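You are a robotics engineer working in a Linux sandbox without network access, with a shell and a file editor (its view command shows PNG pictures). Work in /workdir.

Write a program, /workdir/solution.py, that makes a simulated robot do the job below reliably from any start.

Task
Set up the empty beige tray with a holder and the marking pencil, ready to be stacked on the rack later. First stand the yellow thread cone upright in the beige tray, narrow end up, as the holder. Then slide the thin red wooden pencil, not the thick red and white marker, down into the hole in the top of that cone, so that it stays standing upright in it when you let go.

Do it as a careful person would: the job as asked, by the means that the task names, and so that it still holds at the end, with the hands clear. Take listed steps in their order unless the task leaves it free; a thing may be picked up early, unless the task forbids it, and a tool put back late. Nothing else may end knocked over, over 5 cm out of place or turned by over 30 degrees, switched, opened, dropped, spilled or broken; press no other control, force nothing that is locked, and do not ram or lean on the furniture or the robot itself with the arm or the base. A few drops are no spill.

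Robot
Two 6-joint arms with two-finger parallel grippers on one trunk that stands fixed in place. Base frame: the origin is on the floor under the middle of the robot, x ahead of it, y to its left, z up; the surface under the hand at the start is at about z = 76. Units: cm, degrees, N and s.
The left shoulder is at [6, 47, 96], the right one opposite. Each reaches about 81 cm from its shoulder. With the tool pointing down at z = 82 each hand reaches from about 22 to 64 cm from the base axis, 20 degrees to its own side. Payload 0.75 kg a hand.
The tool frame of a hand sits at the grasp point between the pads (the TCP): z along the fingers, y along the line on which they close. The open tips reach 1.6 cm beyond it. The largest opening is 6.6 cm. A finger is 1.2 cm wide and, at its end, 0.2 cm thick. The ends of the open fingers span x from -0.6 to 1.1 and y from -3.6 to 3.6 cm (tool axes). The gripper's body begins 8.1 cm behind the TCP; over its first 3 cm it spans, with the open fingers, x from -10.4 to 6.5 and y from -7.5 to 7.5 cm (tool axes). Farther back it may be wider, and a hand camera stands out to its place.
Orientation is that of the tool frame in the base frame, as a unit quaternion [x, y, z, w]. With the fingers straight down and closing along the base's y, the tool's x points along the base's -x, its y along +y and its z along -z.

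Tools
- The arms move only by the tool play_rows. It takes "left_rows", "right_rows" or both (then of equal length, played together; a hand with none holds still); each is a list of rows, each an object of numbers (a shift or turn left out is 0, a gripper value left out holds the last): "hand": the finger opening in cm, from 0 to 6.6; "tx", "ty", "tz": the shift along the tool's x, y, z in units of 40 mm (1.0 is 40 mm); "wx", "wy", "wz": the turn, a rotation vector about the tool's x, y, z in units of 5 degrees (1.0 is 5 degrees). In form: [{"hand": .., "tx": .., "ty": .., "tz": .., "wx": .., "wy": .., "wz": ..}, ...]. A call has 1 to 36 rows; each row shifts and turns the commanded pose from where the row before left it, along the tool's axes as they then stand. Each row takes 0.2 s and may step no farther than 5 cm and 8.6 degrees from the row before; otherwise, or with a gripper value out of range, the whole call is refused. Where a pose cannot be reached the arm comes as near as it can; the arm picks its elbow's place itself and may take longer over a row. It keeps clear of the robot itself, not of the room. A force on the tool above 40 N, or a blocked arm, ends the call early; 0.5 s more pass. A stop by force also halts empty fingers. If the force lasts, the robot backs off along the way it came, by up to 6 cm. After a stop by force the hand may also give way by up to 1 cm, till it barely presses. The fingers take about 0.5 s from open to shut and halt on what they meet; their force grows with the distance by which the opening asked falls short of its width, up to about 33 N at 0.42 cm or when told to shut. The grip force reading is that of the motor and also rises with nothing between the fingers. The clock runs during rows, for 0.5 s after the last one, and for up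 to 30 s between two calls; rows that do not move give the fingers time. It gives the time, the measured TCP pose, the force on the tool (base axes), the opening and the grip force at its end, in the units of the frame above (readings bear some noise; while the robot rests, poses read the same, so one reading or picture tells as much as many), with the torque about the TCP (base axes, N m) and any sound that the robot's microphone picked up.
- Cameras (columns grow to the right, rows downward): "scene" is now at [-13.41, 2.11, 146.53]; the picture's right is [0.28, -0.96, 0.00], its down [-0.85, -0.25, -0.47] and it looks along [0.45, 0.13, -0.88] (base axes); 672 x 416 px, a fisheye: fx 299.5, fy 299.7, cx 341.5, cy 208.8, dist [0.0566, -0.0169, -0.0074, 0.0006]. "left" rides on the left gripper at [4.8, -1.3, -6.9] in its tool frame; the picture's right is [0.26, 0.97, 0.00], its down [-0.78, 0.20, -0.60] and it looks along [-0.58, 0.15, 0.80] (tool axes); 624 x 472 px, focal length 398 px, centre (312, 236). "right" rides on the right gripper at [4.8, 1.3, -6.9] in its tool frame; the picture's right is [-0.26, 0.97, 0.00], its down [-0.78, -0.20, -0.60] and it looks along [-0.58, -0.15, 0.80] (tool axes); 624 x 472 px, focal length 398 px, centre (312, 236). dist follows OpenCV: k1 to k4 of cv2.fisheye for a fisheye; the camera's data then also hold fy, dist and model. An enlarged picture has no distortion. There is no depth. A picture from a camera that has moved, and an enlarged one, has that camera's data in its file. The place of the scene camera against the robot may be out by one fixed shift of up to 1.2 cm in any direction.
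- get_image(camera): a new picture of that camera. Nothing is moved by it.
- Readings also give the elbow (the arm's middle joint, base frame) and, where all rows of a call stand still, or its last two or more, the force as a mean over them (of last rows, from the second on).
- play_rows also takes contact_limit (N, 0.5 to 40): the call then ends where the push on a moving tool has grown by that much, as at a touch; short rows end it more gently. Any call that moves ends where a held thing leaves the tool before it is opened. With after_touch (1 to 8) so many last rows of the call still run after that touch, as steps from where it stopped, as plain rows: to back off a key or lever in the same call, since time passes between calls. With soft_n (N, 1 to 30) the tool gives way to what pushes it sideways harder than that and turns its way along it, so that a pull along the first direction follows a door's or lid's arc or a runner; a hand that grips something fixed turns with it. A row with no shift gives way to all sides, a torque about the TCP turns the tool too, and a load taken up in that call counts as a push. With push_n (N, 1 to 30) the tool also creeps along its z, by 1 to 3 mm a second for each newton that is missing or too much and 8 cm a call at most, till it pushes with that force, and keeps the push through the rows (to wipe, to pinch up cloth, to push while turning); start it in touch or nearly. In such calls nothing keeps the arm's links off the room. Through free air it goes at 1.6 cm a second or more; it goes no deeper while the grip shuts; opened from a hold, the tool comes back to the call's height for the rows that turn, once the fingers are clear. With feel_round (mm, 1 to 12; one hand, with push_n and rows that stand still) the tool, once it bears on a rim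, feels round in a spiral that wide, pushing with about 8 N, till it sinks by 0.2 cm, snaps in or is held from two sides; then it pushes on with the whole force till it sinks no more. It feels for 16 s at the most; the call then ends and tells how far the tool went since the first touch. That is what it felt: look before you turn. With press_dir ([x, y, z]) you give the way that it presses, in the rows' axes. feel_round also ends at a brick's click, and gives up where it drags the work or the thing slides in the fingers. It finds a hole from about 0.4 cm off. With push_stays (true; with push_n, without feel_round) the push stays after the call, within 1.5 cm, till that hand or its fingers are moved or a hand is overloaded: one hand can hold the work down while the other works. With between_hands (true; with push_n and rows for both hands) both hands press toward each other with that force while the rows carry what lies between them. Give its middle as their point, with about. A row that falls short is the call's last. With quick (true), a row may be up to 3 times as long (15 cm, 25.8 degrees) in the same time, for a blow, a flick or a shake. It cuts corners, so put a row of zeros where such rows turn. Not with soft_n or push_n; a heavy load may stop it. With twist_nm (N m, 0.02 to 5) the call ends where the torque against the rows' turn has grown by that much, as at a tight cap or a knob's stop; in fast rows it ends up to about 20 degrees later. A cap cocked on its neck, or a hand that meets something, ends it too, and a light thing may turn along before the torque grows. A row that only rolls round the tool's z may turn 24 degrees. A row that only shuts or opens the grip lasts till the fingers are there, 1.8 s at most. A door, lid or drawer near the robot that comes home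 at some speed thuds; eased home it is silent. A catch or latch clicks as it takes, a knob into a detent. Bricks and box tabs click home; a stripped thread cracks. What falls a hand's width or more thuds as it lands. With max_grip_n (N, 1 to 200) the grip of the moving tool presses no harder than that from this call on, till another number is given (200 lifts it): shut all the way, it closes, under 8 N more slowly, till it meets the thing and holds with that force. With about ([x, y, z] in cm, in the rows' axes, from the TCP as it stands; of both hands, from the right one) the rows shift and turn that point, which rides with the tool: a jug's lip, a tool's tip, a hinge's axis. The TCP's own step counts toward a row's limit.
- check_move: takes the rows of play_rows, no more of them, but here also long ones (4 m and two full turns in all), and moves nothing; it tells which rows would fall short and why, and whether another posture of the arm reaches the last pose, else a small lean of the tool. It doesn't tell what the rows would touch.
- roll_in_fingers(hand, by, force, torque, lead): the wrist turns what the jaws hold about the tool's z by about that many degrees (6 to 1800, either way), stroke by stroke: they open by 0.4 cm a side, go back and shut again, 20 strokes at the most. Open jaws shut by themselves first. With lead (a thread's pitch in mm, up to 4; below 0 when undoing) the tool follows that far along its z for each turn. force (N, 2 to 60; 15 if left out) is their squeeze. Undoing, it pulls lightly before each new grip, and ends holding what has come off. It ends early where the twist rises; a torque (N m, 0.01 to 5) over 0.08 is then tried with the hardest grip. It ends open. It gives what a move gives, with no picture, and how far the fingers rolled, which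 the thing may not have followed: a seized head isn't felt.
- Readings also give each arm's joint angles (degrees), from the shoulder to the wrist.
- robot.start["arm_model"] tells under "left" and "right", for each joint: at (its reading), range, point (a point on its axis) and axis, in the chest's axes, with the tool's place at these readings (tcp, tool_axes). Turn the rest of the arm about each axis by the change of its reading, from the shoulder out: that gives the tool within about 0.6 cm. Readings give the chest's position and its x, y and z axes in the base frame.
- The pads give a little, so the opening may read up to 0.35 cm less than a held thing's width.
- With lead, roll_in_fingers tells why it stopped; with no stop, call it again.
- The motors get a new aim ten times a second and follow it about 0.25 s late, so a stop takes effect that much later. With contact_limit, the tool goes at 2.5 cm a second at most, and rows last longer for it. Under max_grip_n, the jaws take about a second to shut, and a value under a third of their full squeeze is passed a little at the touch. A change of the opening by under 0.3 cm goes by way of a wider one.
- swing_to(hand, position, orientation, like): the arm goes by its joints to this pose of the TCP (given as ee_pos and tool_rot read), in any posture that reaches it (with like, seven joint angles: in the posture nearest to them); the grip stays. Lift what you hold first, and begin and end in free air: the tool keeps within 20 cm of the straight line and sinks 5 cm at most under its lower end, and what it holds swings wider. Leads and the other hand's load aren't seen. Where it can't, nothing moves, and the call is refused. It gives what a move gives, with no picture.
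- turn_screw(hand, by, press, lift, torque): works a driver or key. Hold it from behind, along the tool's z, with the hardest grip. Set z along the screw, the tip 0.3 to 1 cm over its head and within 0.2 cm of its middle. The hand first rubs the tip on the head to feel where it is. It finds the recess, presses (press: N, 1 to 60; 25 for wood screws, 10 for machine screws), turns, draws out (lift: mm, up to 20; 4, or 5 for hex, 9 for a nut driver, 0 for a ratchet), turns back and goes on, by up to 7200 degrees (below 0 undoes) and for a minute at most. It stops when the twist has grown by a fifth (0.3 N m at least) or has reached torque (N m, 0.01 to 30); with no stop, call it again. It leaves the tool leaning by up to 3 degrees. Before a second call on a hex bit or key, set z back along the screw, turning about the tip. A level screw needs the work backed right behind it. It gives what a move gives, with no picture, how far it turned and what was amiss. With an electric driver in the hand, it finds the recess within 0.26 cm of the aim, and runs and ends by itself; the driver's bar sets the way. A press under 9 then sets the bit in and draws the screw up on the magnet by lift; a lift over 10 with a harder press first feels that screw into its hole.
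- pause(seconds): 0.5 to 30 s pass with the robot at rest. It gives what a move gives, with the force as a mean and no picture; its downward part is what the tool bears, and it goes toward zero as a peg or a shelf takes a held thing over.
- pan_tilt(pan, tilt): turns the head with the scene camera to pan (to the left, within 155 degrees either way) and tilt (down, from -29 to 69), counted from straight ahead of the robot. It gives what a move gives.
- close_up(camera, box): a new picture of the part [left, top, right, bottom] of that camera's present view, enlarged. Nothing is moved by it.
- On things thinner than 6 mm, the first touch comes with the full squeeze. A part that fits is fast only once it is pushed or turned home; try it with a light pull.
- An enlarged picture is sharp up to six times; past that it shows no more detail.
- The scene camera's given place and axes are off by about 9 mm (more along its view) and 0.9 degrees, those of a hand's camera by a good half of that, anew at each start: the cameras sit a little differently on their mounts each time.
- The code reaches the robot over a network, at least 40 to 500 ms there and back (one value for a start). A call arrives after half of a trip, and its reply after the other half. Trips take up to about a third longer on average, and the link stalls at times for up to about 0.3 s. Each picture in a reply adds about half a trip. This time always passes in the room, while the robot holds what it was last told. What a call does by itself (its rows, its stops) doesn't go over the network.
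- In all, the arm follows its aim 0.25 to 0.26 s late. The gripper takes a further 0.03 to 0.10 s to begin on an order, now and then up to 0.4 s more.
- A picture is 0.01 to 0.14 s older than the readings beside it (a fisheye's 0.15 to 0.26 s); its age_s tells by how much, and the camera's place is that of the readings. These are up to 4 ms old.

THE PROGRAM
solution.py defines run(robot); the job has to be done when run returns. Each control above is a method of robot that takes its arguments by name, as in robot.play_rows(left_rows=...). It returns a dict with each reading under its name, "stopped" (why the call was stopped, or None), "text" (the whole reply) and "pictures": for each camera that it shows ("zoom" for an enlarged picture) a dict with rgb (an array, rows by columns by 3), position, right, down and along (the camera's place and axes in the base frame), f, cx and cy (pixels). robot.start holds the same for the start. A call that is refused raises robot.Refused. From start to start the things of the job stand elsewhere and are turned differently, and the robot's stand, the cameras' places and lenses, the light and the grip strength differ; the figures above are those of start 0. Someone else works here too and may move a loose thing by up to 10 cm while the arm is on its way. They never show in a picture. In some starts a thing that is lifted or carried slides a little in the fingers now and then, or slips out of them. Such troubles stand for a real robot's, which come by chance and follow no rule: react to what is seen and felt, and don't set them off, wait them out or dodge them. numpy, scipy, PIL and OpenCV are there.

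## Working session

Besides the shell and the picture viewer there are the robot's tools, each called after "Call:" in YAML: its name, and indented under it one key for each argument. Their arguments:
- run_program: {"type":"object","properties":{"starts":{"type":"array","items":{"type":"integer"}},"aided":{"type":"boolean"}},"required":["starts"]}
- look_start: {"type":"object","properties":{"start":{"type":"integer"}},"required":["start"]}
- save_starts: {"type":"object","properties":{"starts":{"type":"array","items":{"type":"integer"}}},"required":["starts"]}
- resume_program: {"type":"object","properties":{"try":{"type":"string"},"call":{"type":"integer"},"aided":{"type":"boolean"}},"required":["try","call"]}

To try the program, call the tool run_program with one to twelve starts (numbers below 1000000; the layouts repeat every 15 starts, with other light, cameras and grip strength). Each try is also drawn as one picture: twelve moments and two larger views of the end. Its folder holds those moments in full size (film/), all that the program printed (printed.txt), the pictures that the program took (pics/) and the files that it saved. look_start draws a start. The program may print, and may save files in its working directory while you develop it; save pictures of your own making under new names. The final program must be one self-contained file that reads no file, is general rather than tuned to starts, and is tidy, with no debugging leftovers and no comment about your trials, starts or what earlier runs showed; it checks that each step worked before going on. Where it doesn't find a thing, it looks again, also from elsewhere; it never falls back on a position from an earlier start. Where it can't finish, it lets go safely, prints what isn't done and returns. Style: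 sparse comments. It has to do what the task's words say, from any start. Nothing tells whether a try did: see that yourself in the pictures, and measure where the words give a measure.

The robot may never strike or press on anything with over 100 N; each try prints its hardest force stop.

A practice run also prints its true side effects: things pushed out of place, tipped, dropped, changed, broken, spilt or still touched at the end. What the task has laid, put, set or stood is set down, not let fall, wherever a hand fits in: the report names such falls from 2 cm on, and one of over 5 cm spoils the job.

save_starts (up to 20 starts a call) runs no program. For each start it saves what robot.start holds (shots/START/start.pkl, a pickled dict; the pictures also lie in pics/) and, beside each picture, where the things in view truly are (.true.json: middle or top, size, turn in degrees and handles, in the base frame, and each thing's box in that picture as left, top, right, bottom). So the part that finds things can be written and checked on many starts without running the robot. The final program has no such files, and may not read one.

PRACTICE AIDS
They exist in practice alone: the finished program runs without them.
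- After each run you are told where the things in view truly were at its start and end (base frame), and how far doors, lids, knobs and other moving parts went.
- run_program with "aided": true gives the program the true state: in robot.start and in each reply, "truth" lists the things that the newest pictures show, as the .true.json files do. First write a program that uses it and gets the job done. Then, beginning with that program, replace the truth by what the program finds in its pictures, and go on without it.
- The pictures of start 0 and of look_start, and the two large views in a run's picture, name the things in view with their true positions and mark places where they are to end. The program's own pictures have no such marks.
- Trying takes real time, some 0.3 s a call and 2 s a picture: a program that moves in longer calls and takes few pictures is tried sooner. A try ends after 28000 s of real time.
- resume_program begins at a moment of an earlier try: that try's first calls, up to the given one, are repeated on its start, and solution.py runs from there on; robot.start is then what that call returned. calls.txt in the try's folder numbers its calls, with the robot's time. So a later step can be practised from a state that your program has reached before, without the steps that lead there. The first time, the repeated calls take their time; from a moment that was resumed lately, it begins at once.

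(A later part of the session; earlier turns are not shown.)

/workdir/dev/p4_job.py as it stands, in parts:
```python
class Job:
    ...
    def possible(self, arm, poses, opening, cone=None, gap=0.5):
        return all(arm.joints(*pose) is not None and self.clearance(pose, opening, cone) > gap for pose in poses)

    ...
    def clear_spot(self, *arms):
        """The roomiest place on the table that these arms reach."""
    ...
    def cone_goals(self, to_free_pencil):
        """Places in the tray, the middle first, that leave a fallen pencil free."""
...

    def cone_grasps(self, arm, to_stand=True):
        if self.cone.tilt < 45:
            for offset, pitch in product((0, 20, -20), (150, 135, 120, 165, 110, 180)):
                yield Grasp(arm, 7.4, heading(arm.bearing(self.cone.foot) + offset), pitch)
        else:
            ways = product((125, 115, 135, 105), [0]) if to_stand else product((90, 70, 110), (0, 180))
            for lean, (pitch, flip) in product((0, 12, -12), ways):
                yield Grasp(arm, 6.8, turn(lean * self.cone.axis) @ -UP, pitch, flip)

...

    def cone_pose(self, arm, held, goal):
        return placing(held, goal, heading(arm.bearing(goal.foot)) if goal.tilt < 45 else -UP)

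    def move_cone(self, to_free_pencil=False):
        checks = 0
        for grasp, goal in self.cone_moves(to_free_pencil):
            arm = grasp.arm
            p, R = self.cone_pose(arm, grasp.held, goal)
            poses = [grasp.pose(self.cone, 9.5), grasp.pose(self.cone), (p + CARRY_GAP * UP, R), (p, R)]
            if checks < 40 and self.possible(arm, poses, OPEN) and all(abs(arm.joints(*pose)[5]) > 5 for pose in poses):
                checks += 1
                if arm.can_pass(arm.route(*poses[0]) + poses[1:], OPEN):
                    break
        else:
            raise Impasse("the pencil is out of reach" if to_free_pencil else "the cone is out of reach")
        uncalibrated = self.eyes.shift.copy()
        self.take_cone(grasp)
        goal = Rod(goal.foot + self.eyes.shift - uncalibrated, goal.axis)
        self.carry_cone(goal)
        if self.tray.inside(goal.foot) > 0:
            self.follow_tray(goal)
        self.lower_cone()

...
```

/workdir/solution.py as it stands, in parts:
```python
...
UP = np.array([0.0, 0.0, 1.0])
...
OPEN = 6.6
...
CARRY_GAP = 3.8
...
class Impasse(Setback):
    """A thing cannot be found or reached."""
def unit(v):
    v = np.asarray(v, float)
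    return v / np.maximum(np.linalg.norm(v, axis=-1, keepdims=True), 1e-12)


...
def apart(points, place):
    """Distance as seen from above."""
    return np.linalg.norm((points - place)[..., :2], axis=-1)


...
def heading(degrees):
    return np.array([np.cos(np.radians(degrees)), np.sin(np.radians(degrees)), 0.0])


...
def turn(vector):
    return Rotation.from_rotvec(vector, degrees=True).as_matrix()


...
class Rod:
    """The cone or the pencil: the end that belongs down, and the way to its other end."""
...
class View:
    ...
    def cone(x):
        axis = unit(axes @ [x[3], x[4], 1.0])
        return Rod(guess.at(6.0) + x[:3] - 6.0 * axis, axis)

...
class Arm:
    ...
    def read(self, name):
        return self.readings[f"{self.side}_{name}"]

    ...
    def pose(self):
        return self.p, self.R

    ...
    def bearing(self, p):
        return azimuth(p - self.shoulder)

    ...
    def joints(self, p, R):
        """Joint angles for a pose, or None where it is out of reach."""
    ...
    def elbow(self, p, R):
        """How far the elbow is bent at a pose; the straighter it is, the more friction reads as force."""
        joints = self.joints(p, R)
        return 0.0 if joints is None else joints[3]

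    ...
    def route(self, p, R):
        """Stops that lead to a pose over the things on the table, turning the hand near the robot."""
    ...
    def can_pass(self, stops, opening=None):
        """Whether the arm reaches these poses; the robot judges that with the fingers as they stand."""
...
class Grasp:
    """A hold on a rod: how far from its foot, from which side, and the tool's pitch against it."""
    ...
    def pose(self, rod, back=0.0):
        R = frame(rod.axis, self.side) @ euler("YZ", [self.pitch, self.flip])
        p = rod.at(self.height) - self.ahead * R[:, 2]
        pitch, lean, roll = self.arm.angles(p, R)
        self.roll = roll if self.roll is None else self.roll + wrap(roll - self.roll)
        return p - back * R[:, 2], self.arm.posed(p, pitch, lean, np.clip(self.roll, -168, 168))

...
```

```bash
cd /workdir && for s in 212 209; do echo == $s; ./lg 036_start$s 0 999 all | awk '/take_cone/{p=1} /survey/{p=0} p' | grep -E "take_cone|T thread|T button|lower_cone|> r" | cut -c1-118 | tail -32; done; echo; ./lg 036_start212 0 999 all | awk '/lower_pencil\(/{p=1} /release/{p=0} p' | grep -v track_cone | cut -c1-110
```

```text
== 212
 24 40.4 > r n1 p[35.83, -0.32, 84.23] F[-10.4, -10.1, 6.7] w6.61 g0.1 q[50, 31, 0, 101, 74, 23, -96] 
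 26 43.8 T thread cone ([35.4, -1.7, 81.8], 96.0, 0)
 26 43.8 > r n3 0.0 p[35.94, -0.25, 84.21] F[-5.3, -5.1, 3.9] w4.29 g15.9 q[50, 32, 0, 101, 73, 23, -96] 
 28 46.7 T thread cone ([35.0, -2.2, 82.9], 96.0, 3)
 28 46.7 > r n6 p[35.51, -0.71, 85.27] F[-1.9, 0.7, -9.7] w4.29 g16.1 q[50, 30, 0, 100, 62, 25, -83] 
 30 49.2 T thread cone ([35.1, -2.2, 85.8], 96.0, 3)
 30 49.2 > r n4 p[35.53, -0.71, 88.2] F[-2.7, 0.6, -9.7] w4.29 g15.8 q[50, 26, 0, 99, 54, 27, -75] 
 32 52.7 T thread cone ([37.4, 2.4, 88.0], 86.0, 4)
 32 52.7 > r n7 p[37.86, 3.83, 90.61] F[-10.4, -14.7, 0.9] w4.21 g16.3 q[53, 30, 0, 88, 38, 24, -50] 
 34 56.0 T thread cone ([39.5, 7.2, 84.5], 80.0, 9)
 34 56.0 > r n8 p[39.78, 8.61, 88.21] F[-12.5, -20.2, -0.4] w3.97 g10.4 q[57, 40, 0, 75, 17, 21, -23] 
 36 58.1 > r n2 p[39.73, 8.6, 88.29] F[-9.4, -14.0, -4.0] w3.97 g16.2 q[57, 40, 0, 74, 16, 22, -22] 
 38 60.2 T thread cone ([39.3, 7.1, 84.7], 80.0, 8)
 38 60.2 > r n2 p[39.69, 8.5, 88.46] F[-5.9, -9.0, -7.3] w3.97 g16.8 q[57, 40, 0, 74, 15, 24, -20] 
 40 62.3 > r n2 p[39.63, 8.4, 88.53] F[-1.1, -3.5, -11.4] w3.97 g16.3 q[57, 40, 0, 73, 14, 25, -19] 
 41 62.3 T thread cone ([39.2, 6.9, 84.9], 80.0, 8)
 42 64.4 T thread cone ([39.2, 6.8, 85.3], 80.0, 8)
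 42 64.4 > r n2 p[39.57, 8.35, 89.03] F[-1.3, -2.2, -11.5] w3.97 g16.8 q[57, 40, 0, 73, 14, 26, -19] 
 44 67.3 T thread cone ([40.7, 11.2, 88.8], 73.0, 9)
 44 67.3 > r n6 p[41.0, 12.55, 92.47] F[-14.1, -26.8, -2.9] w3.97 g16.6 q[60, 46, 0, 55, 0, 35, 0] 
 46 67.3 lower_cone()
 47 73.3 T thread cone ([40.7, 11.6, 83.9], 74.0, 9)
 47 73.3 > r n13 p[41.09, 12.91, 87.59] F[4.4, 5.3, 4.8] w3.97 g16.7 q[60, 50, 0, 57, 0, 28, 0] 
 48 75.6 T thread cone ([40.8, 11.7, 82.6], 74.0, 9)
 48 75.6 > r n7 {'push_n': 2.5} p[41.15, 13.06, 86.26] F[5.3, 9.8, 9.0] w3.97 g16.7 q[60, 51, 0, 58, 0, 26, 0] 
 49 78.0 > r n7 {'push_n': 2.5} p[41.17, 13.07, 86.27] F[0.6, 2.0, 7.4] w3.97 g15.9 q[60, 51, 0, 58, 0, 26, 0] 
 50 79.1 > r n1 p[41.17, 13.05, 86.27] F[-2.5, -4.5, 2.8] w3.97 g16.1 q[60, 51, 0, 58, 0, 26, 0] 
 51 80.8 T thread cone ([41.7, 11.5, 82.2], 67.0, 0)
 51 80.8 > r n3 6.6 p[41.04, 12.87, 86.02] F[-1.8, -4.3, 2.7] w6.57 g0.1 q[60, 51, 0, 58, 0, 26, 0] 
 52 83.7 T thread cone ([41.2, 11.4, 82.2], 66.0, 0)
 52 83.7 T button tray ([39.9, 10.9, 77.0], -177.0, 0)
 52 83.7 > r n10 p[37.97, 7.44, 92.14] F[11.6, 20.3, -4.1] w6.57 g0.1 q[60, 34, 0, 77, 0, 27, 0] 
== 209
 10 15.7 > r n3 6.6 {'max_grip_n': 16} p[28.06, -50.12, 111.67] F[5.0, 0.3, 0.5] w6.57 g0.2 q[-9, -24, 0, 103, 1, 102,
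 11 21.6 > r n25 p[35.17, -16.51, 100.33] F[-2.1, -2.0, 6.0] w6.57 g0.0 q[46, -10, 0, 140, 1, -19, -1] 
 12 23.7 > r n7 p[35.28, -16.08, 86.81] F[-4.0, -2.1, 7.8] w6.57 g0.1 q[46, 19, 0, 145, 0, -53, 0] 
 15 26.0 > r n3 p[36.47, -16.1, 86.82] F[-2.5, -1.7, -12.1] w6.57 g0.0 q[45, 18, 0, 143, -2, -50, 0] 
 16 27.1 > r n2 p[36.73, -15.96, 88.08] F[-3.1, -0.6, -11.5] w6.57 g0.0 q[44, 17, 0, 143, -3, -49, 2] 
 18 29.4 > r n6 p[40.18, -12.36, 87.84] F[-5.8, -8.2, 4.9] w6.57 g0.0 q[45, 23, 0, 132, -2, -47, 1] 
 19 30.5 > r n2 p[40.01, -12.33, 86.56] F[-6.5, -7.7, 5.3] w6.57 g0.0 q[45, 24, 0, 132, -2, -46, 0] 
 21 32.7 > r n5 p[42.21, -9.6, 84.74] F[-6.2, -7.7, 6.2] w6.57 g0.0 q[46, 31, 0, 124, -1, -45, 0] 
 23 35.9 > r n3 0.0 p[42.19, -9.52, 84.58] F[-5.5, -6.8, 6.1] w4.64 g13.8 q[46, 31, 0, 124, -1, -45, 0] 
 25 38.5 T thread cone ([41.9, -8.2, 84.1], -70.0, 0)
 25 38.5 > r n6 p[42.18, -9.51, 86.87] F[7.8, 7.9, -12.6] w4.64 g13.8 q[46, 26, 0, 124, -1, -39, 0] 
 27 40.2 T thread cone ([41.8, -8.2, 85.5], -70.0, 1)
 27 40.2 > r n3 p[42.15, -9.5, 88.3] F[6.2, 6.7, -11.8] w4.64 g13.6 q[46, 24, 0, 124, -1, -36, 0] 
 29 42.7 T thread cone ([40.8, -3.5, 87.2], -66.0, 1)
 29 42.7 > r n7 p[41.11, -4.78, 90.08] F[-7.6, -9.9, 2.8] w4.64 g14.1 q[50, 25, 0, 118, -1, -32, 0] 
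 31 45.4 T thread cone ([39.6, 1.2, 85.3], -62.0, 1)
 31 45.4 > r n8 p[40.0, 0.04, 88.23] F[-6.6, -10.5, 4.1] w4.64 g14.6 q[54, 31, 0, 110, -1, -31, 0] 
 33 47.8 T thread cone ([38.6, 6.0, 85.6], -59.0, 1)
 33 47.8 > r n7 p[39.05, 4.96, 88.51] F[-5.8, -12.0, 4.0] w4.64 g14.7 q[58, 35, 0, 101, 0, -26, 0] 
 35 50.3 T thread cone ([37.6, 10.8, 85.3], -56.0, 1)
 35 50.3 > r n7 p[38.01, 9.79, 88.29] F[-7.6, -14.1, 4.0] w4.64 g14.3 q[60, 40, 0, 91, 0, -21, 0] 
 37 52.4 T thread cone ([36.8, 14.2, 85.3], -55.0, 1)
 37 52.4 > r n5 p[37.16, 13.25, 88.33] F[-8.8, -16.1, 3.5] w4.64 g13.5 q[63, 44, 0, 83, 2, -17, -2] 
 39 52.4 lower_cone()
 40 56.3 T thread cone ([36.6, 14.2, 82.7], -55.0, 1)
 40 56.3 > r n6 p[37.08, 13.29, 85.77] F[-7.3, -14.2, 5.6] w4.63 g14.2 q[63, 47, 0, 82, 1, -19, -1] 
 41 58.4 T thread cone ([36.7, 14.4, 82.2], -55.0, 1)
 41 58.4 > r n7 {'push_n': 2.5} p[37.18, 13.49, 85.28] F[-7.3, -12.9, 8.7] w4.63 g14.4 q[63, 48, 0, 82, 1, -20, -1] 
 42 60.5 > r n7 {'push_n': 2.5} p[37.2, 13.53, 85.28] F[-6.6, -13.0, 7.5] w4.63 g13.8 q[63, 49, 0, 82, 1, -21, -1] 
 43 61.3 > r n1 p[37.21, 13.53, 85.28] F[-4.6, -10.1, 3.9] w4.63 g13.8 q[63, 49, 0, 82, 1, -20, -1] 
 44 62.8 > r n3 6.6 p[37.21, 13.47, 85.06] F[-2.9, -7.8, 1.7] w6.56 g0.1 q[63, 49, 0, 82, 1, -20, -1] 
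 45 65.5 > r n10 p[33.31, 5.92, 90.45] F[6.2, 14.3, -7.8] w6.56 g0.1 q[63, 29, 0, 106, 1, -24, -1] 

 92 157.7 lower_pencil(left)
 94 157.7 standing_pencil -> Rod([42.69 15.33 89.],[-0.06 -0. 1.],tilt 3.6)
 95 161.1 T pencil ([41.4, 12.4, 96.6], 75.0, 95)
 95 161.1 > r n5 p[41.3, 10.11, 103.74] F[10.8, 18.8, -0.9] w0.63 g32.4 q[53, 32, 0, 84, -40, -30, 38] 
 96 162.8 T pencil ([41.3, 12.0, 96.5], 77.0, 96)
 96 162.8 > r n3 p[41.25, 9.61, 103.7] F[13.0, 19.1, -6.0] w0.63 g33.5 q[53, 32, 0, 86, -40, -30, 39] 
 97 164.3 T pencil ([41.5, 11.8, 97.3], 72.0, 97)
 97 164.3 > r n3 p[41.3, 9.41, 104.5] F[7.7, 12.3, -6.3] w0.63 g32.6 q[53, 31, 0, 86, -39, -30, 38] 
 99 164.3 standing_pencil -> Rod([42.27 14.48 88.91],[-0.04 -0.11 0.99],tilt 6.6)
100 167.5 T pencil ([41.2, 11.2, 97.2], 172.0, 90)
100 167.5 > r n4 p[41.18, 9.56, 104.58] F[-0.3, -0.9, -7.8] w0.63 g33.3 q[53, 29, 0, 83, -56, -21, 55] 
101 168.9 T pencil ([41.4, 11.3, 97.9], -54.0, 90)
101 168.9 > r n2 p[41.32, 9.71, 105.21] F[-1.2, -1.9, -7.8] w0.63 g33.1 q[53, 29, 0, 82, -59, -21, 57] 
103 168.9 standing_pencil -> Rod([41.93 13.09 89.46],[-0.02 -0. 1.],tilt 1.0)
104 171.5 T pencil ([41.5, 11.4, 98.3], 57.0, 91)
104 171.5 > r n1 p[41.38, 9.69, 105.59] F[11.4, 14.1, -4.7] w0.63 g32.8 q[53, 29, 0, 82, -58, -21, 56] 
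105 172.9 T pencil ([41.2, 11.5, 98.1], 48.0, 91)
105 172.9 > r n2 p[41.03, 9.76, 105.42] F[12.2, 19.4, -4.4] w0.63 g32.1 q[53, 29, 0, 82, -56, -21, 55] 
107 172.9 standing_pencil -> Rod([41.65 13.25 89.6],[-0.01 -0.01 1.],tilt 0.8)
108 175.9 T pencil ([40.7, 11.4, 97.4], 56.0, 91)
108 175.9 > r n3 p[40.65, 9.67, 104.7] F[9.6, 16.5, -2.5] w0.63 g33.1 q[54, 29, 0, 84, -52, -22, 50] 
109 177.4 > r n3 p[40.74, 9.46, 104.76] F[6.3, 11.1, 1.6] w0.63 g32.8 q[53, 29, 0, 85, -50, -23, 48] 
110 179.0 T pencil ([41.0, 11.2, 97.2], 52.0, 91)
110 179.0 > r n3 p[40.85, 9.39, 104.48] F[-4.3, -3.7, 3.9] w0.63 g32.5 q[53, 29, 0, 85, -50, -23, 48] 
112 179.0 standing_pencil -> Rod([41.59 13.06 88.62],[-0.02 -0.02 1.],tilt 1.5)
113 181.8 T pencil ([41.2, 11.3, 96.6], 52.0, 92)
113 181.8 > r n2 p[41.02, 9.51, 103.84] F[1.6, 3.5, 6.4] w0.63 g33.2 q[53, 30, 0, 85, -48, -24, 46] 
114 183.1 T pencil ([41.0, 11.2, 95.8], 52.0, 92)
114 183.1 > r n2 p[40.89, 9.46, 103.11] F[0.6, 4.2, 4.8] w0.63 g33.1 q[53, 30, 0, 86, -46, -25, 43] 
115 184.4 T pencil ([41.1, 11.1, 95.0], 35.0, 91)
115 184.4 > r n2 p[40.98, 9.46, 102.26] F[0.7, 2.7, 5.5] w0.63 g32.9 q[53, 31, 0, 86, -45, -25, 42] 
117 184.4 standing_pencil -> Rod([41.68 12.95 86.36],[-0.02 -0.01 1.],tilt 1.4)
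118 188.2 T pencil ([40.9, 11.3, 91.8], 38.0, 91)
118 188.2 > r n7 p[40.77, 9.67, 99.1] F[-1.5, 1.0, 5.1] w0.63 g33.0 q[53, 34, 0, 87, -39, -28, 36] 
120 188.2 standing_pencil -> Rod([41.44 13.17 83.2],[-0.02 -0.01 1.],tilt 1.3)
121 191.9 T pencil ([41.0, 11.4, 89.2], 55.0, 91)
121 191.9 > r n6 p[41.03, 9.76, 96.45] F[0.0, 3.3, 4.3] w0.63 g32.5 q[53, 37, 0, 87, -36, -31, 32] 
123 191.9 standing_pencil -> Rod([41.59 13.24 80.57],[-0.02 -0.01 1.],tilt 1.0)
124 195.8 T pencil ([41.0, 11.4, 87.2], 63.0, 91)
124 195.8 > r n7 {'push_n': 2.5} p[41.03, 9.74, 94.46] F[2.0, 4.4, 6.2] w0.63 g32.7 q[53, 39, 0, 88, -34, -33,
125 198.1 T pencil ([40.9, 11.4, 85.1], 66.0, 91)
125 198.1 > r n7 {'push_n': 2.5} p[41.03, 9.74, 92.31] F[1.1, 2.4, 5.5] w0.63 g33.3 q[53, 42, 0, 88, -32, -35,
126 200.4 > r n7 {'push_n': 2.5} p[41.09, 9.73, 92.22] F[-3.7, -4.7, 8.7] w0.63 g33.0 q[53, 42, 0, 88, -31, -3
127 201.6 > r n1 p[41.08, 9.74, 92.22] F[-3.5, -3.8, 3.6] w0.63 g33.0 q[53, 42, 0, 88, -31, -36, 26] 
127 201.6 lower_pencil -> True
```

```bash
cd /workdir && ./lg 036_start212 6 35 all | grep -v "cone_slid(" | cut -c1-125; for s in 219 210 213 217; do ./lg 036_start$s | grep -E "take_cone" | cut -c1-90;  ./lg 036_start$s 0 999 all | grep -m1 "n3 0.0" | cut -c1-120; done
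```

```text
 6 12.1 find_cone -> Rod([32.35 1.16 76.27],[0. 0. 1.],tilt 0.0)
 7 12.1 find_cone -> Rod([32.52 1.13 76.25],[0. 0. 1.],tilt 0.0)
 8 12.1 find_tray -> (Tray([37.4 13.3 76.],3),0.86)
 9 12.1 ? right hand would fall short: row 7, 8, 9, 10 (row 7: the arm can't take that pose from this posture; short by 6.4 c
 10 12.1 take_cone(Grasp(right,h7.4,side[0.15 0.99 0.],p135,f0.0,roll-14))
 11 18.9 > r n3 6.6 {'max_grip_n': 16} p[28.11, -49.97, 111.63] F[6.1, -1.9, 0.7] w6.61 g0.2 q[-8, -24, 0, 103, 1, 102, -1] 
 12 24.4 > r n23 p[31.49, -6.09, 99.69] F[-9.0, -12.3, -1.3] w6.61 g0.2 q[50, 4, 0, 108, 39, 35, -58] 
 13 26.4 > r n5 p[31.69, -4.73, 91.18] F[0.0, 2.8, 4.7] w6.61 g0.2 q[50, 14, 0, 115, 67, 23, -89] 
 14 27.5 > r n1 p[31.5, -5.5, 90.35] F[1.0, 3.3, 3.3] w6.61 g0.2 q[50, 14, 0, 116, 66, 24, -87] 
 15 27.5 track_cone -> Rod([35.6 -0.08 76.48],[0.04 -0. 1.],tilt 2.6)
 16 27.5 find_cone -> Rod([32.5 1.13 76.26],[0. 0. 1.],tilt 0.0)
 16 27.5 calibrate([3.42 -1.23 0.22])
 17 31.2 > r n5 p[34.38, -7.16, 90.03] F[-11.9, -9.4, 2.1] w6.61 g0.1 q[45, 16, 0, 114, 63, 28, -88] 
 18 32.4 > r n1 p[34.91, -6.73, 90.66] F[-9.7, -8.8, 3.1] w6.61 g0.0 q[44, 16, 0, 112, 64, 28, -89] 
 19 32.4 track_cone -> Rod([35.67 -0.04 76.65],[0.03 0.01 1.],tilt 2.0)
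 20 35.3 > r n6 p[35.71, -3.21, 87.23] F[-11.4, -10.8, 4.3] w6.61 g0.0 q[48, 24, 0, 107, 69, 24, -92] 
 21 36.5 > r n1 p[35.59, -3.14, 87.25] F[-9.5, -9.5, 4.7] w6.61 g0.1 q[48, 24, 0, 106, 68, 25, -91] 
 22 36.5 track_cone -> Rod([35.59 -0.11 76.61],[0.03 -0. 1.],tilt 2.0)
 23 39.2 > r n5 p[35.43, -0.23, 84.23] F[-10.5, -10.4, 5.2] w6.61 g0.1 q[50, 31, 0, 101, 72, 23, -93] 
 24 40.4 > r n1 p[35.83, -0.32, 84.23] F[-10.4, -10.1, 6.7] w6.61 g0.1 q[50, 31, 0, 101, 74, 23, -96] 
 25 40.4 track_cone -> Rod([35.58 -0.16 76.56],[0.03 -0.02 1.],tilt 2.0)
 26 43.8 T thread cone ([35.4, -1.7, 81.8], 96.0, 0)
 26 43.8 > r n3 0.0 p[35.94, -0.25, 84.21] F[-5.3, -5.1, 3.9] w4.29 g15.9 q[50, 32, 0, 101, 73, 23, -96] 
 27 43.8 track_cone -> Rod([36.24 -0.22 76.57],[0.03 -0.02 1.],tilt 2.2)
 27 43.8 carry_cone(Rod([40.84 12.07 76.4],[0. 0. 1.],tilt 0.0))
 28 46.7 T thread cone ([35.0, -2.2, 82.9], 96.0, 3)
 28 46.7 > r n6 p[35.51, -0.71, 85.27] F[-1.9, 0.7, -9.7] w4.29 g16.1 q[50, 30, 0, 100, 62, 25, -83] 
 29 46.7 track_cone -> Rod([35.56 -0.95 77.5],[0.06 0.01 1.],tilt 3.4)
 29 46.7 cone_slid -> False
 30 49.2 T thread cone ([35.1, -2.2, 85.8], 96.0, 3)
 30 49.2 > r n4 p[35.53, -0.71, 88.2] F[-2.7, 0.6, -9.7] w4.29 g15.8 q[50, 26, 0, 99, 54, 27, -75] 
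 31 49.2 track_cone -> Rod([35.63 -0.95 80.62],[0.06 0.01 1.],tilt 3.6)
 31 49.2 cone_slid -> False
 32 52.7 T thread cone ([37.4, 2.4, 88.0], 86.0, 4)
 32 52.7 > r n7 p[37.86, 3.83, 90.61] F[-10.4, -14.7, 0.9] w4.21 g16.3 q[53, 30, 0, 88, 38, 24, -50] 
 33 52.7 track_cone -> Rod([38.49 3.65 82.83],[-0.03 -0.01 1.],tilt 1.7)
 33 52.7 cone_slid -> False
 34 56.0 T thread cone ([39.5, 7.2, 84.5], 80.0, 9)
 34 56.0 > r n8 p[39.78, 8.61, 88.21] F[-12.5, -20.2, -0.4] w3.97 g10.4 q[57, 40, 0, 75, 17, 21, -23] 
 35 56.0 track_cone -> Rod([41.04 8.53 79.36],[-0.11 -0.03 0.99],tilt 6.6)
 35 56.0 cone_slid -> True
 9 11.2 take_cone(Grasp(right,h7.4,side[0.71 0.7 0.],p150,f0.0,roll0.0))
 24 35.3 > r n3 0.0 p[44.71, -8.9, 83.51] F[-7.4, -5.4, 2.9] w4.63 g15.2 q[44, 30, 0, 96, 1, 23, -1] 
 10 11.8 take_cone(Grasp(right,h7.4,side[0.45 0.9 0.],p135,f0.0,roll-14))
 26 34.7 > r n3 0.0 p[48.03, -7.11, 83.48] F[-6.8, -3.9, 4.9] w4.53 g16.0 q[37, 35, 0, 95, 68, 20, -86] 
 12 12.3 take_cone(Grasp(left,h7.4,side[0.59 -0.8 0.],p150,f0.0,roll0.0))
 28 37.0 > l n3 0.0 p[43.0, -1.84, 83.4] F[-7.9, 9.2, 2.5] w4.82 g14.6 q[53, 42, 0, 75, 1, 33, -2] 
 9 12.7 take_cone(Grasp(right,h7.4,side[0.6 0.8 0.],p110,f0.0,roll0.0))
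 21 34.7 take_cone(Grasp(right,h7.4,side[0.66 0.75 0.],p110,f0.0,roll0.0))
 39 58.2 > r n3 0.0 p[39.29, -14.11, 83.51] F[6.2, 2.3, 3.8] w4.88 g15.5 q[42, 29, 0, 135, -8, -54, 2] 
```

```bash
cd /workdir && python3 - <<'E'
def sub(f,a,b,n=1):
    s=open(f).read(); assert s.count(a)==n,(a,s.count(a)); open(f,'w').write(s.replace(a,b))
j='dev/p4_job.py'
s=open(j).read()
i0=s.index('    def cone_grasps('); i1=s.index('    def cone_pose(')
new='''    def cone_grasps(self, arm, goal):
        """Grasps that suit a goal; those that leave the elbow well bent there come first."""
        if self.cone.tilt < 45:
            for offset in (0, 20, -20):
                side = heading(arm.bearing(self.cone.foot) + offset)
                grasps = [Grasp(arm, 7.4, side, pitch) for pitch in (150, 135, 120, 165, 110, 180)]
                yield from sorted(grasps, key=lambda grasp: -min(62, arm.elbow(*self.cone_pose(arm, grasp.held, goal))))
        else:
            ways = product((125, 115, 135, 105), [0]) if goal.tilt < 45 else product((90, 70, 110), (0, 180))
            for lean, (pitch, flip) in product((0, 12, -12), ways):
                yield Grasp(arm, 6.8, turn(lean * self.cone.axis) @ -UP, pitch, flip)

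    def cone_moves(self, to_free_pencil):
        """Arms and goals: into the tray, or else to a place from which that can be done."""
        arms = sorted(self.arms, key=lambda arm: apart(self.cone.foot, arm.shoulder) - 10 * arm.sign)
        for goal in self.cone_goals(to_free_pencil):
            yield from ((arm, goal) for arm in arms)
        for arm in [] if to_free_pencil else arms:
            spot = self.clear_spot(arm) if self.cone.tilt > 45 else self.clear_spot(*arms)
            if self.cone.tilt > 45 or apart(spot, self.cone.foot) > 5:
                yield arm, Rod(spot, UP)
            for way in (120, -120) if self.cone.tilt > 45 else ():
                axis = unit(heading(arm.bearing(spot) + way) - 0.1 * UP)
                yield arm, Rod(spot + 3.1 * UP - 5 * axis, axis)

'''
open(j,'w').write(s[:i0]+new+s[i1:])
sub(j,'''        checks = 0
        for grasp, goal in self.cone_moves(to_free_pencil):
''','''        checks = 0
        plans = ((grasp, goal) for arm, goal in self.cone_moves(to_free_pencil) for grasp in self.cone_grasps(arm, goal))
        for grasp, goal in plans:
''')
E
./build final; awk 'length>120{print FNR": "length}' solution.py; sed -n '/def move_cone/,/self.lower_cone()/p' solution.py
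```

```text
1365 solution.py
977: 121
    def move_cone(self, to_free_pencil=False):
        checks = 0
        plans = ((grasp, goal) for arm, goal in self.cone_moves(to_free_pencil) for grasp in self.cone_grasps(arm, goal))
        for grasp, goal in plans:
            arm = grasp.arm
            p, R = self.cone_pose(arm, grasp.held, goal)
            poses = [grasp.pose(self.cone, 9.5), grasp.pose(self.cone), (p + CARRY_GAP * UP, R), (p, R)]
            if checks < 40 and self.possible(arm, poses, OPEN) and all(abs(arm.joints(*pose)[5]) > 5 for pose in poses):
                checks += 1
                if arm.can_pass(arm.route(*poses[0]) + poses[1:], OPEN):
                    break
        else:
            raise Impasse("the pencil is out of reach" if to_free_pencil else "the cone is out of reach")
        uncalibrated = self.eyes.shift.copy()
        self.take_cone(grasp)
        goal = Rod(goal.foot + self.eyes.shift - uncalibrated, goal.axis)
        self.carry_cone(goal)
        if self.tray.inside(goal.foot) > 0:
            self.follow_tray(goal)
        self.lower_cone()
```

```bash
cd /workdir && python3 - <<'E'
j='dev/p4_job.py'
s=open(j).read()
i0=s.index('    def move_cone('); i1=s.index('        uncalibrated = self.eyes.shift.copy()')
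new='''    def plan_cone(self, to_free_pencil):
        checks = 0
        for arm, goal in self.cone_moves(to_free_pencil):
            for grasp in self.cone_grasps(arm, goal):
                p, R = self.cone_pose(arm, grasp.held, goal)
                poses = [grasp.pose(self.cone, 9.5), grasp.pose(self.cone), (p + CARRY_GAP * UP, R), (p, R)]
                if self.possible(arm, poses, OPEN) and all(abs(arm.joints(*pose)[5]) > 5 for pose in poses):
                    checks += 1
                    if checks <= 40 and arm.can_pass(arm.route(*poses[0]) + poses[1:], OPEN):
                        return grasp, goal
        raise Impasse("the pencil is out of reach" if to_free_pencil else "the cone is out of reach")

    def move_cone(self, to_free_pencil=False):
        grasp, goal = self.plan_cone(to_free_pencil)
'''
open(j,'w').write(s[:i0]+new+s[i1:])
E
./build final; awk 'length>120{print FNR": "length}' solution.py; cp solution.py final_v3.py
```

```text
1366 solution.py
```

Call:
run_program:
  starts: [224,225,227,228,229,230,232,234,236,237,238,239]
  aided: false

```text
start 224: the program ran to its end; ended at 234 s after 159 calls; force stops 0; side effects: none; picture: runs/037_start224/film.png
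truly, at the start (base frame, cm): thread cone middle [41.7, -8.1, 81.8], turned -70.0 degrees; button tray middle [36.1, 14.5, 77.0], turned -168.0 degrees; pencil middle [45.3, -21.1, 76.4], turned -61.0 degrees; pocket facing middle [56.5, 8.0, 76.0]; lamp gooseneck middle [67.8, -30.7, 92.3], turned to 0.2 degrees (shut 0.0, open -30.0); pocket piece middle [56.5, -8.0, 76.0]; table drawer middle [42.7, 6.0, 66.2], slid to 0.0 (shut 0.0, open 22.0); lamp button middle [61.1, -29.5, 79.7], slid to -0.0 (shut 0.0, open 0.2); test swatch middle [56.0, 23.0, 76.0]; gooseneck lamp middle [59.5, -29.5, 77.7], turned 90.0 degrees; marker pen middle [37.5, -46.8, 76.9], turned 90.0 degrees
truly, at the end (base frame, cm): thread cone middle [36.9, 13.7, 82.2], turned -57.0 degrees; button tray middle [36.2, 14.7, 77.0], turned -168.0 degrees; pencil middle [36.8, 13.5, 85.0], turned 91.0 degrees; marker pen middle [37.5, -46.8, 76.9], turned 90.0 degrees; thread cone middle [58.0, 39.0, 88.2], turned 90.0 degrees
truly, parts that move: lamp gooseneck turns from 0 (shut) to -30 (open) degrees: 0.2 at the start, 0.2 to 0.2 on the way, 0.2 at the end; table drawer slides from 0 (shut) to 220 (open) mm: 0 at the start, 0 to 0 on the way, 0 at the end; lamp button slides from 0 (shut) to 2 (open) mm: -0 at the start, -0 to -0 on the way, -0 at the end; presser foot lifter turns from 0 (shut) to 70 (open) degrees: -0 at the start, -0 to -0 on the way, -0 at the end
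Setback: the right arm was stopped: stopped in row 1 (right hand): the held thing left the tool; the commanded pose is now the measured one
Done: the cone stands in the tray and the pencil stands in the cone.

start 225: the program ran to its end; ended at 197 s after 133 calls; force stops 0; side effects: none; picture: runs/037_start225/film.png
truly, at the start (base frame, cm): thread cone middle [47.5, -7.7, 81.8], turned -63.0 degrees; button tray middle [39.9, 9.8, 77.0], turned 114.0 degrees; pencil middle [51.4, -14.0, 76.4], turned -1.0 degrees; lamp gooseneck middle [72.8, -25.7, 92.3], turned to 0.2 degrees (shut 0.0, open -30.0); marker pen middle [42.5, -47.8, 76.9], turned 90.0 degrees; lamp button middle [66.1, -24.5, 79.7], slid to -0.0 (shut 0.0, open 0.2); gooseneck lamp middle [64.5, -24.5, 77.7], turned 90.0 degrees; pattern weight middle [61.0, -40.0, 78.2], turned 90.0 degrees; pocket piece middle [61.5, -3.0, 76.0]
truly, at the end (base frame, cm): thread cone middle [39.4, 10.9, 82.2], turned -50.0 degrees; button tray middle [39.9, 9.9, 77.0], turned 114.0 degrees; pencil middle [39.4, 11.1, 85.0], turned -110.0 degrees; marker pen middle [42.5, -47.8, 76.9], turned 90.0 degrees; thread cone middle [63.0, 44.0, 88.2], turned 90.0 degrees
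truly, parts that move: lamp gooseneck turns from 0 (shut) to -30 (open) degrees: 0.2 at the start, 0.2 to 0.2 on the way, 0.2 at the end; lamp button slides from 0 (shut) to 2 (open) mm: -0 at the start, -0 to -0 on the way, -0 at the end; table drawer slides from 0 (shut) to 220 (open) mm: 0 at the start, 0 to 0 on the way, 0 at the end; presser foot lifter turns from 0 (shut) to 70 (open) degrees: -0 at the start, -0 to -0 on the way, -0 at the end
Setback: the cone is not where the hand expected it
Done: the cone stands in the tray and the pencil stands in the cone.

start 227: the program ran to its end; ended at 156 s after 115 calls; force stops 0; side effects: none; picture: runs/037_start227/film.png
truly, at the start (base frame, cm): thread cone middle [34.8, -1.6, 81.8], turned 99.0 degrees; button tray middle [40.2, 10.8, 77.0], turned -177.0 degrees; pencil middle [33.2, -23.3, 76.4], turned -121.0 degrees; thread cone middle [58.0, 29.0, 88.2], turned 90.0 degrees; test swatch middle [56.0, 13.0, 76.0]; pocket facing middle [56.5, -2.0, 76.0]; marker pen middle [37.5, -45.7, 76.9], turned 90.0 degrees
truly, at the end (base frame, cm): thread cone middle [41.0, 11.0, 82.2], turned 99.0 degrees; button tray middle [40.2, 10.9, 77.0], turned -177.0 degrees; pencil middle [41.1, 10.9, 85.0], turned -159.0 degrees; marker pen middle [37.5, -45.7, 76.9], turned 90.0 degrees; thread cone middle [58.0, 29.0, 88.2], turned 90.0 degrees; pattern weight middle [56.0, -55.0, 78.2], turned 90.0 degrees
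truly, parts that move: table drawer slides from 0 (shut) to 220 (open) mm: 0 at the start, 0 to 0 on the way, 0 at the end; lamp gooseneck turns from 0 (shut) to -30 (open) degrees: 0.2 at the start, 0.2 to 0.2 on the way, 0.2 at the end
Done: the cone stands in the tray and the pencil stands in the cone.

start 228: the program ran to its end; ended at 219 s after 130 calls; force stops 0; side effects: none; picture: runs/037_start228/film.png
truly, at the start (base frame, cm): thread cone middle [42.1, -3.7, 81.8], turned 64.0 degrees; button tray middle [46.4, 15.5, 77.0], turned -141.0 degrees; pencil middle [52.0, -20.4, 76.4], turned -155.0 degrees; marker pen middle [44.5, -42.0, 76.9], turned 90.0 degrees
truly, at the end (base frame, cm): thread cone middle [46.4, 15.4, 82.2], turned 76.0 degrees; button tray middle [46.4, 15.5, 77.0], turned -141.0 degrees; pencil middle [46.5, 15.6, 85.0], turned -111.0 degrees; marker pen middle [44.5, -42.0, 76.9], turned 90.0 degrees
truly, parts that move: table drawer slides from 0 (shut) to 220 (open) mm: 0 at the start, 0 to 0 on the way, 0 at the end; lamp button slides from 0 (shut) to 2 (open) mm: -0 at the start, -0 to -0 on the way, -0 at the end; lamp gooseneck turns from 0 (shut) to -30 (open) degrees: 0.2 at the start, 0.2 to 0.2 on the way, 0.2 at the end; presser foot lifter turns from 0 (shut) to 70 (open) degrees: -0 at the start, -0 to -0 on the way, -0 at the end; presser foot slides from -1 (shut) to 11 (open) mm: 0.1 at the start, 0.1 to 0.1 on the way, 0.1 at the end
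Done: the cone stands in the tray and the pencil stands in the cone.

start 229: the program ran to its end; ended at 194 s after 116 calls; force stops 0; side effects: none; picture: runs/037_start229/film.png
truly, at the start (base frame, cm): thread cone middle [40.0, -21.8, 81.8], turned -114.0 degrees; button tray middle [34.3, -2.8, 77.0], turned 140.0 degrees; pencil middle [43.2, -33.6, 76.4], turned 151.0 degrees; lamp gooseneck middle [67.8, -45.7, 92.3], turned to 0.2 degrees (shut 0.0, open -30.0); test swatch middle [56.0, 8.0, 76.0]; thread cone middle [58.0, 24.0, 88.2], turned 90.0 degrees; pocket facing middle [56.5, -7.0, 76.0]; marker pen middle [37.5, -61.3, 76.9], turned 90.0 degrees; lamp button middle [61.1, -44.5, 79.7], slid to -0.0 (shut 0.0, open 0.2); gooseneck lamp middle [59.5, -44.5, 77.7], turned 90.0 degrees; table drawer middle [42.7, -9.0, 66.2], slid to 0.0 (shut 0.0, open 22.0); pattern weight middle [56.0, -60.0, 78.2], turned 90.0 degrees
truly, at the end (base frame, cm): thread cone middle [34.6, -2.7, 82.2], turned -95.0 degrees; button tray middle [34.3, -2.8, 77.0], turned 140.0 degrees; pencil middle [34.6, -2.5, 85.0], turned -96.0 degrees; marker pen middle [37.5, -61.3, 76.9], turned 90.0 degrees
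truly, parts that move: lamp gooseneck turns from 0 (shut) to -30 (open) degrees: 0.2 at the start, 0.2 to 0.2 on the way, 0.2 at the end; lamp button slides from 0 (shut) to 2 (open) mm: -0 at the start, -0 to -0 on the way, -0 at the end; table drawer slides from 0 (shut) to 220 (open) mm: 0 at the start, 0 to 0 on the way, 0 at the end; presser foot lifter turns from 0 (shut) to 70 (open) degrees: -0 at the start, -0 to -0 on the way, -0 at the end; presser foot slides from -1 (shut) to 11 (open) mm: 0.1 at the start, 0.1 to 0.1 on the way, 0.1 at the end; needle bar slides from 0 (shut) to 31 (open) mm: 0 at the start, 0 to 0 on the way, 0 at the end; lamp head turns from 0 (shut) to 40 (open) degrees: 0 at the start, 0 to 0 on the way, 0 at the end
Done: the cone stands in the tray and the pencil stands in the cone.

start 230: the program ran to its end; ended at 347 s after 212 calls; force stops 0; side effects: none; picture: runs/037_start230/film.png
truly, at the start (base frame, cm): thread cone middle [26.5, -15.8, 81.8], turned 59.0 degrees; button tray middle [31.1, 4.0, 77.0], turned 76.0 degrees; pencil middle [23.0, -33.9, 76.4], turned 82.0 degrees; thread cone middle [53.0, 24.0, 88.2], turned 90.0 degrees; full bobbin middle [65.3, 40.0, 76.8], turned 90.0 degrees; empty bobbin middle [65.3, 36.8, 76.8], turned 90.0 degrees; bobbin tray middle [67.0, 40.0, 76.8], turned 94.0 degrees; empty bobbin middle [68.7, 43.2, 76.8], turned 90.0 degrees; full bobbin middle [68.7, 40.0, 76.8], turned 90.0 degrees; full bobbin middle [68.7, 36.8, 76.8], turned 90.0 degrees; lamp gooseneck middle [62.8, -45.7, 92.3], turned to 0.2 degrees (shut 0.0, open -30.0); marker pen middle [32.5, -52.8, 76.9], turned 90.0 degrees
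truly, at the end (base frame, cm): thread cone middle [31.4, 3.8, 82.2], turned 68.0 degrees; button tray middle [31.1, 4.0, 77.0], turned 76.0 degrees; pencil middle [31.4, 3.9, 85.0], turned -156.0 degrees; marker pen middle [32.5, -52.8, 76.9], turned 90.0 degrees; lamp gooseneck middle [62.8, -45.7, 92.3], turned to 0.2 degrees (shut 0.0, open -30.0); pattern weight middle [51.0, -60.0, 78.2], turned 90.0 degrees; thread cone middle [53.0, 24.0, 88.2], turned 90.0 degrees; lamp button middle [56.1, -44.5, 79.7], slid to -0.0 (shut 0.0, open 0.2); gooseneck lamp middle [54.5, -44.5, 77.7], turned 90.0 degrees
truly, parts that move: lamp gooseneck turns from 0 (shut) to -30 (open) degrees: 0.2 at the start, 0.2 to 0.2 on the way, 0.2 at the end; lamp button slides from 0 (shut) to 2 (open) mm: -0 at the start, -0 to -0 on the way, -0 at the end
Setback: the pencil is not where the hand expected it
Done: the cone stands in the tray and the pencil stands in the cone.

start 232: the program ran to its end; ended at 164 s after 129 calls; force stops 0; side effects: none; picture: runs/037_start232/film.png
truly, at the start (base frame, cm): thread cone middle [40.5, -5.2, 81.8], turned 18.0 degrees; button tray middle [41.9, 14.3, 77.0], turned 88.0 degrees; pencil middle [50.1, -31.8, 76.4], turned 178.0 degrees; thread cone middle [63.0, 24.0, 88.2], turned 90.0 degrees; pocket piece middle [61.5, -23.0, 76.0]; marker pen middle [42.5, -48.3, 76.9], turned 90.0 degrees; pocket facing middle [61.5, -7.0, 76.0]; table drawer middle [47.7, -9.0, 66.2], slid to 0.0 (shut 0.0, open 22.0)
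truly, at the end (base frame, cm): thread cone middle [42.4, 14.8, 82.2], turned 6.0 degrees; button tray middle [41.9, 14.3, 77.0], turned 88.0 degrees; pencil middle [42.6, 14.8, 85.0], turned -164.0 degrees; marker pen middle [42.5, -48.3, 76.9], turned 90.0 degrees
truly, parts that move: table drawer slides from 0 (shut) to 220 (open) mm: 0 at the start, 0 to 0 on the way, 0 at the end; lamp button slides from 0 (shut) to 2 (open) mm: -0 at the start, -0 to -0 on the way, -0 at the end; lamp gooseneck turns from 0 (shut) to -30 (open) degrees: 0.2 at the start, 0.2 to 0.2 on the way, 0.2 at the end; presser foot lifter turns from 0 (shut) to 70 (open) degrees: -0 at the start, -0 to -0 on the way, -0 at the end; lamp head turns from 0 (shut) to 40 (open) degrees: 0 at the start, 0 to 0 on the way, 0 at the end; presser foot slides from -1 (shut) to 11 (open) mm: 0.1 at the start, 0.1 to 0.1 on the way, 0.1 at the end
Done: the cone stands in the tray and the pencil stands in the cone.

start 234: the program ran to its end; ended at 246 s after 133 calls; force stops 0; side effects: none; picture: runs/037_start234/film.png
truly, at the start (base frame, cm): thread cone middle [44.3, -9.9, 81.8], turned -150.0 degrees; button tray middle [37.8, 11.0, 77.0], turned -83.0 degrees; pencil middle [46.7, -34.1, 76.4], turned 69.0 degrees; test swatch middle [56.0, 13.0, 76.0]; pocket facing middle [56.5, -2.0, 76.0]; thread cone middle [58.0, 29.0, 88.2], turned 90.0 degrees; table drawer middle [42.7, -4.0, 66.2], slid to 0.0 (shut 0.0, open 22.0)
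truly, at the end (base frame, cm): thread cone middle [37.8, 11.5, 82.2], turned -138.0 degrees; button tray middle [37.9, 11.2, 77.0], turned -83.0 degrees; pencil middle [37.6, 11.3, 85.0], turned 21.0 degrees; marker pen middle [37.5, -47.6, 76.9], turned 90.0 degrees; thread cone middle [58.0, 29.0, 88.2], turned 90.0 degrees
truly, parts that move: table drawer slides from 0 (shut) to 220 (open) mm: 0 at the start, 0 to 0 on the way, 0 at the end; lamp button slides from 0 (shut) to 2 (open) mm: -0 at the start, -0 to -0 on the way, -0 at the end; lamp gooseneck turns from 0 (shut) to -30 (open) degrees: 0.2 at the start, 0.2 to 0.2 on the way, 0.2 at the end; presser foot lifter turns from 0 (shut) to 70 (open) degrees: -0 at the start, -0 to -0 on the way, -0 at the end; lamp head turns from 0 (shut) to 40 (open) degrees: 0 at the start, 0 to 0 on the way, 0 at the end
Setback: the cone is not where the hand expected it
Done: the cone stands in the tray and the pencil stands in the cone.

start 236: the program ran to its end; ended at 195 s after 140 calls; force stops 0; side effects: none; picture: runs/037_start236/film.png
truly, at the start (base frame, cm): thread cone middle [44.0, -9.4, 81.8], turned 74.0 degrees; button tray middle [34.4, 6.8, 77.0], turned -177.0 degrees; pencil middle [32.9, -34.3, 76.4], turned -167.0 degrees; pocket facing middle [56.5, -2.0, 76.0]; test swatch middle [56.0, 13.0, 76.0]; thread cone middle [58.0, 29.0, 88.2], turned 90.0 degrees; table drawer middle [42.7, -4.0, 66.2], slid to 0.0 (shut 0.0, open 22.0); marker pen middle [37.5, -46.7, 76.9], turned 90.0 degrees
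truly, at the end (base frame, cm): thread cone middle [34.8, 7.2, 82.2], turned 93.0 degrees; button tray middle [34.4, 6.8, 77.0], turned -177.0 degrees; pencil middle [34.8, 7.3, 85.0], turned -127.0 degrees; marker pen middle [37.5, -46.7, 76.9], turned 90.0 degrees; thread cone middle [58.0, 29.0, 88.2], turned 90.0 degrees; pattern weight middle [56.0, -55.0, 78.2], turned 90.0 degrees
truly, parts that move: table drawer slides from 0 (shut) to 220 (open) mm: 0 at the start, 0 to 0 on the way, 0 at the end; lamp button slides from 0 (shut) to 2 (open) mm: -0 at the start, -0 to -0 on the way, -0 at the end; lamp gooseneck turns from 0 (shut) to -30 (open) degrees: 0.2 at the start, 0.2 to 0.2 on the way, 0.2 at the end; presser foot lifter turns from 0 (shut) to 70 (open) degrees: -0 at the start, -0 to -0 on the way, -0 at the end
Setback: the pencil is not where the hand expected it
Done: the cone stands in the tray and the pencil stands in the cone.

start 237: the program ran to its end; ended at 223 s after 143 calls; force stops 0; side effects: none; picture: runs/037_start237/film.png
truly, at the start (base frame, cm): thread cone middle [48.2, -38.3, 81.8], turned -4.0 degrees; button tray middle [34.3, -7.7, 77.0], turned 160.0 degrees; pencil middle [33.1, -33.6, 76.4], turned -63.0 degrees; lamp gooseneck middle [67.8, -40.7, 92.3], turned to 0.2 degrees (shut 0.0, open -30.0); pocket facing middle [56.5, -2.0, 76.0]; lamp button middle [61.1, -39.5, 79.7], slid to -0.0 (shut 0.0, open 0.2); marker pen middle [37.5, -65.1, 76.9], turned 90.0 degrees; gooseneck lamp middle [59.5, -39.5, 77.7], turned 90.0 degrees; pattern weight middle [56.0, -55.0, 78.2], turned 90.0 degrees; table drawer middle [42.7, -4.0, 66.2], slid to 0.0 (shut 0.0, open 22.0);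 test swatch middle [56.0, 13.0, 76.0]; pocket piece middle [56.5, -18.0, 76.0]; thread cone middle [58.0, 29.0, 88.2], turned 90.0 degrees
truly, at the end (base frame, cm): thread cone middle [35.3, -8.0, 82.2], turned 36.0 degrees; button tray middle [34.3, -7.7, 77.0], turned 160.0 degrees; pencil middle [35.5, -7.9, 85.0], turned -102.0 degrees; marker pen middle [37.5, -65.1, 76.9], turned 90.0 degrees; thread cone middle [58.0, 29.0, 88.2], turned 90.0 degrees; pattern weight middle [56.0, -55.0, 78.2], turned 90.0 degrees
truly, parts that move: lamp gooseneck turns from 0 (shut) to -30 (open) degrees: 0.2 at the start, 0.2 to 0.2 on the way, 0.2 at the end; lamp button slides from 0 (shut) to 2 (open) mm: -0 at the start, -0 to -0 on the way, -0 at the end; table drawer slides from 0 (shut) to 220 (open) mm: 0 at the start, 0 to 0 on the way, 0 at the end; presser foot lifter turns from 0 (shut) to 70 (open) degrees: -0 at the start, -0 to -0 on the way, -0 at the end; needle bar slides from 0 (shut) to 31 (open) mm: 0 at the start, 0 to 0 on the way, 0 at the end; presser foot slides from -1 (shut) to 11 (open) mm: 0.1 at the start, 0.1 to 0.1 on the way, 0.1 at the end; lamp head turns from 0 (shut) to 40 (open) degrees: 0 at the start, 0 to 0 on the way, 0 at the end
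Setback: the pencil is not where the hand expected it
Done: the cone stands in the tray and the pencil stands in the cone.

start 238: the program ran to its end; ended at 181 s after 134 calls; force stops 0; side effects: none; picture: runs/037_start238/film.png
truly, at the start (base frame, cm): thread cone middle [34.5, -22.0, 81.8], turned 33.0 degrees; button tray middle [38.8, -0.8, 77.0], turned -2.0 degrees; pencil middle [39.6, -43.5, 76.4], turned 93.0 degrees; thread cone middle [58.0, 29.0, 88.2], turned 90.0 degrees; flat screwdriver middle [63.8, 35.0, 77.2], turned 92.0 degrees; full bobbin middle [70.3, 45.0, 76.8], turned 90.0 degrees; empty bobbin middle [70.3, 41.8, 76.8], turned 90.0 degrees; bobbin tray middle [72.0, 45.0, 76.8], turned 94.0 degrees; empty bobbin middle [73.7, 48.2, 76.8], turned 90.0 degrees; full bobbin middle [73.7, 45.0, 76.8], turned 90.0 degrees; full bobbin middle [73.7, 41.8, 76.8], turned 90.0 degrees
truly, at the end (base frame, cm): thread cone middle [39.5, -1.2, 82.2], turned 54.0 degrees; button tray middle [38.8, -0.8, 77.0], turned -2.0 degrees; pencil middle [39.4, -1.4, 85.0], turned -39.0 degrees; marker pen middle [37.5, -69.2, 76.9], turned 90.0 degrees; thread cone middle [58.0, 29.0, 88.2], turned 90.0 degrees
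truly, parts that move: lamp button slides from 0 (shut) to 2 (open) mm: -0 at the start, -0 to -0 on the way, -0 at the end; table drawer slides from 0 (shut) to 220 (open) mm: 0 at the start, 0 to 0 on the way, 0 at the end; lamp gooseneck turns from 0 (shut) to -30 (open) degrees: 0.2 at the start, 0.2 to 0.2 on the way, 0.2 at the end; presser foot lifter turns from 0 (shut) to 70 (open) degrees: -0 at the start, -0 to -0 on the way, -0 at the end
Setback: the cone is not where the hand expected it
Done: the cone stands in the tray and the pencil stands in the cone.

start 239: the program ran to its end; ended at 185 s after 132 calls; force stops 0; side effects: none; picture: runs/037_start239/film.png
truly, at the start (base frame, cm): thread cone middle [41.7, -8.1, 81.8], turned -70.0 degrees; button tray middle [36.1, 14.5, 77.0], turned -168.0 degrees; pencil middle [45.3, -21.1, 76.4], turned -61.0 degrees; pocket facing middle [56.5, 8.0, 76.0]; table drawer middle [42.7, 6.0, 66.2], slid to 0.0 (shut 0.0, open 22.0); test swatch middle [56.0, 23.0, 76.0]; lamp gooseneck middle [67.8, -30.7, 92.3], turned to 0.2 degrees (shut 0.0, open -30.0)
truly, at the end (base frame, cm): thread cone middle [36.4, 14.2, 82.2], turned -63.0 degrees; button tray middle [36.1, 14.6, 77.0], turned -168.0 degrees; pencil middle [36.4, 14.1, 85.0], turned 153.0 degrees; marker pen middle [37.5, -46.8, 76.9], turned 90.0 degrees; thread cone middle [58.0, 39.0, 88.2], turned 90.0 degrees
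truly, parts that move: table drawer slides from 0 (shut) to 220 (open) mm: 0 at the start, 0 to 0 on the way, 0 at the end; lamp gooseneck turns from 0 (shut) to -30 (open) degrees: 0.2 at the start, 0.2 to 0.2 on the way, 0.2 at the end; lamp button slides from 0 (shut) to 2 (open) mm: -0 at the start, -0 to -0 on the way, -0 at the end; presser foot lifter turns from 0 (shut) to 70 (open) degrees: -0 at the start, -0 to -0 on the way, -0 at the end
Setback: the cone has been moved
Done: the cone stands in the tray and the pencil stands in the cone.
```

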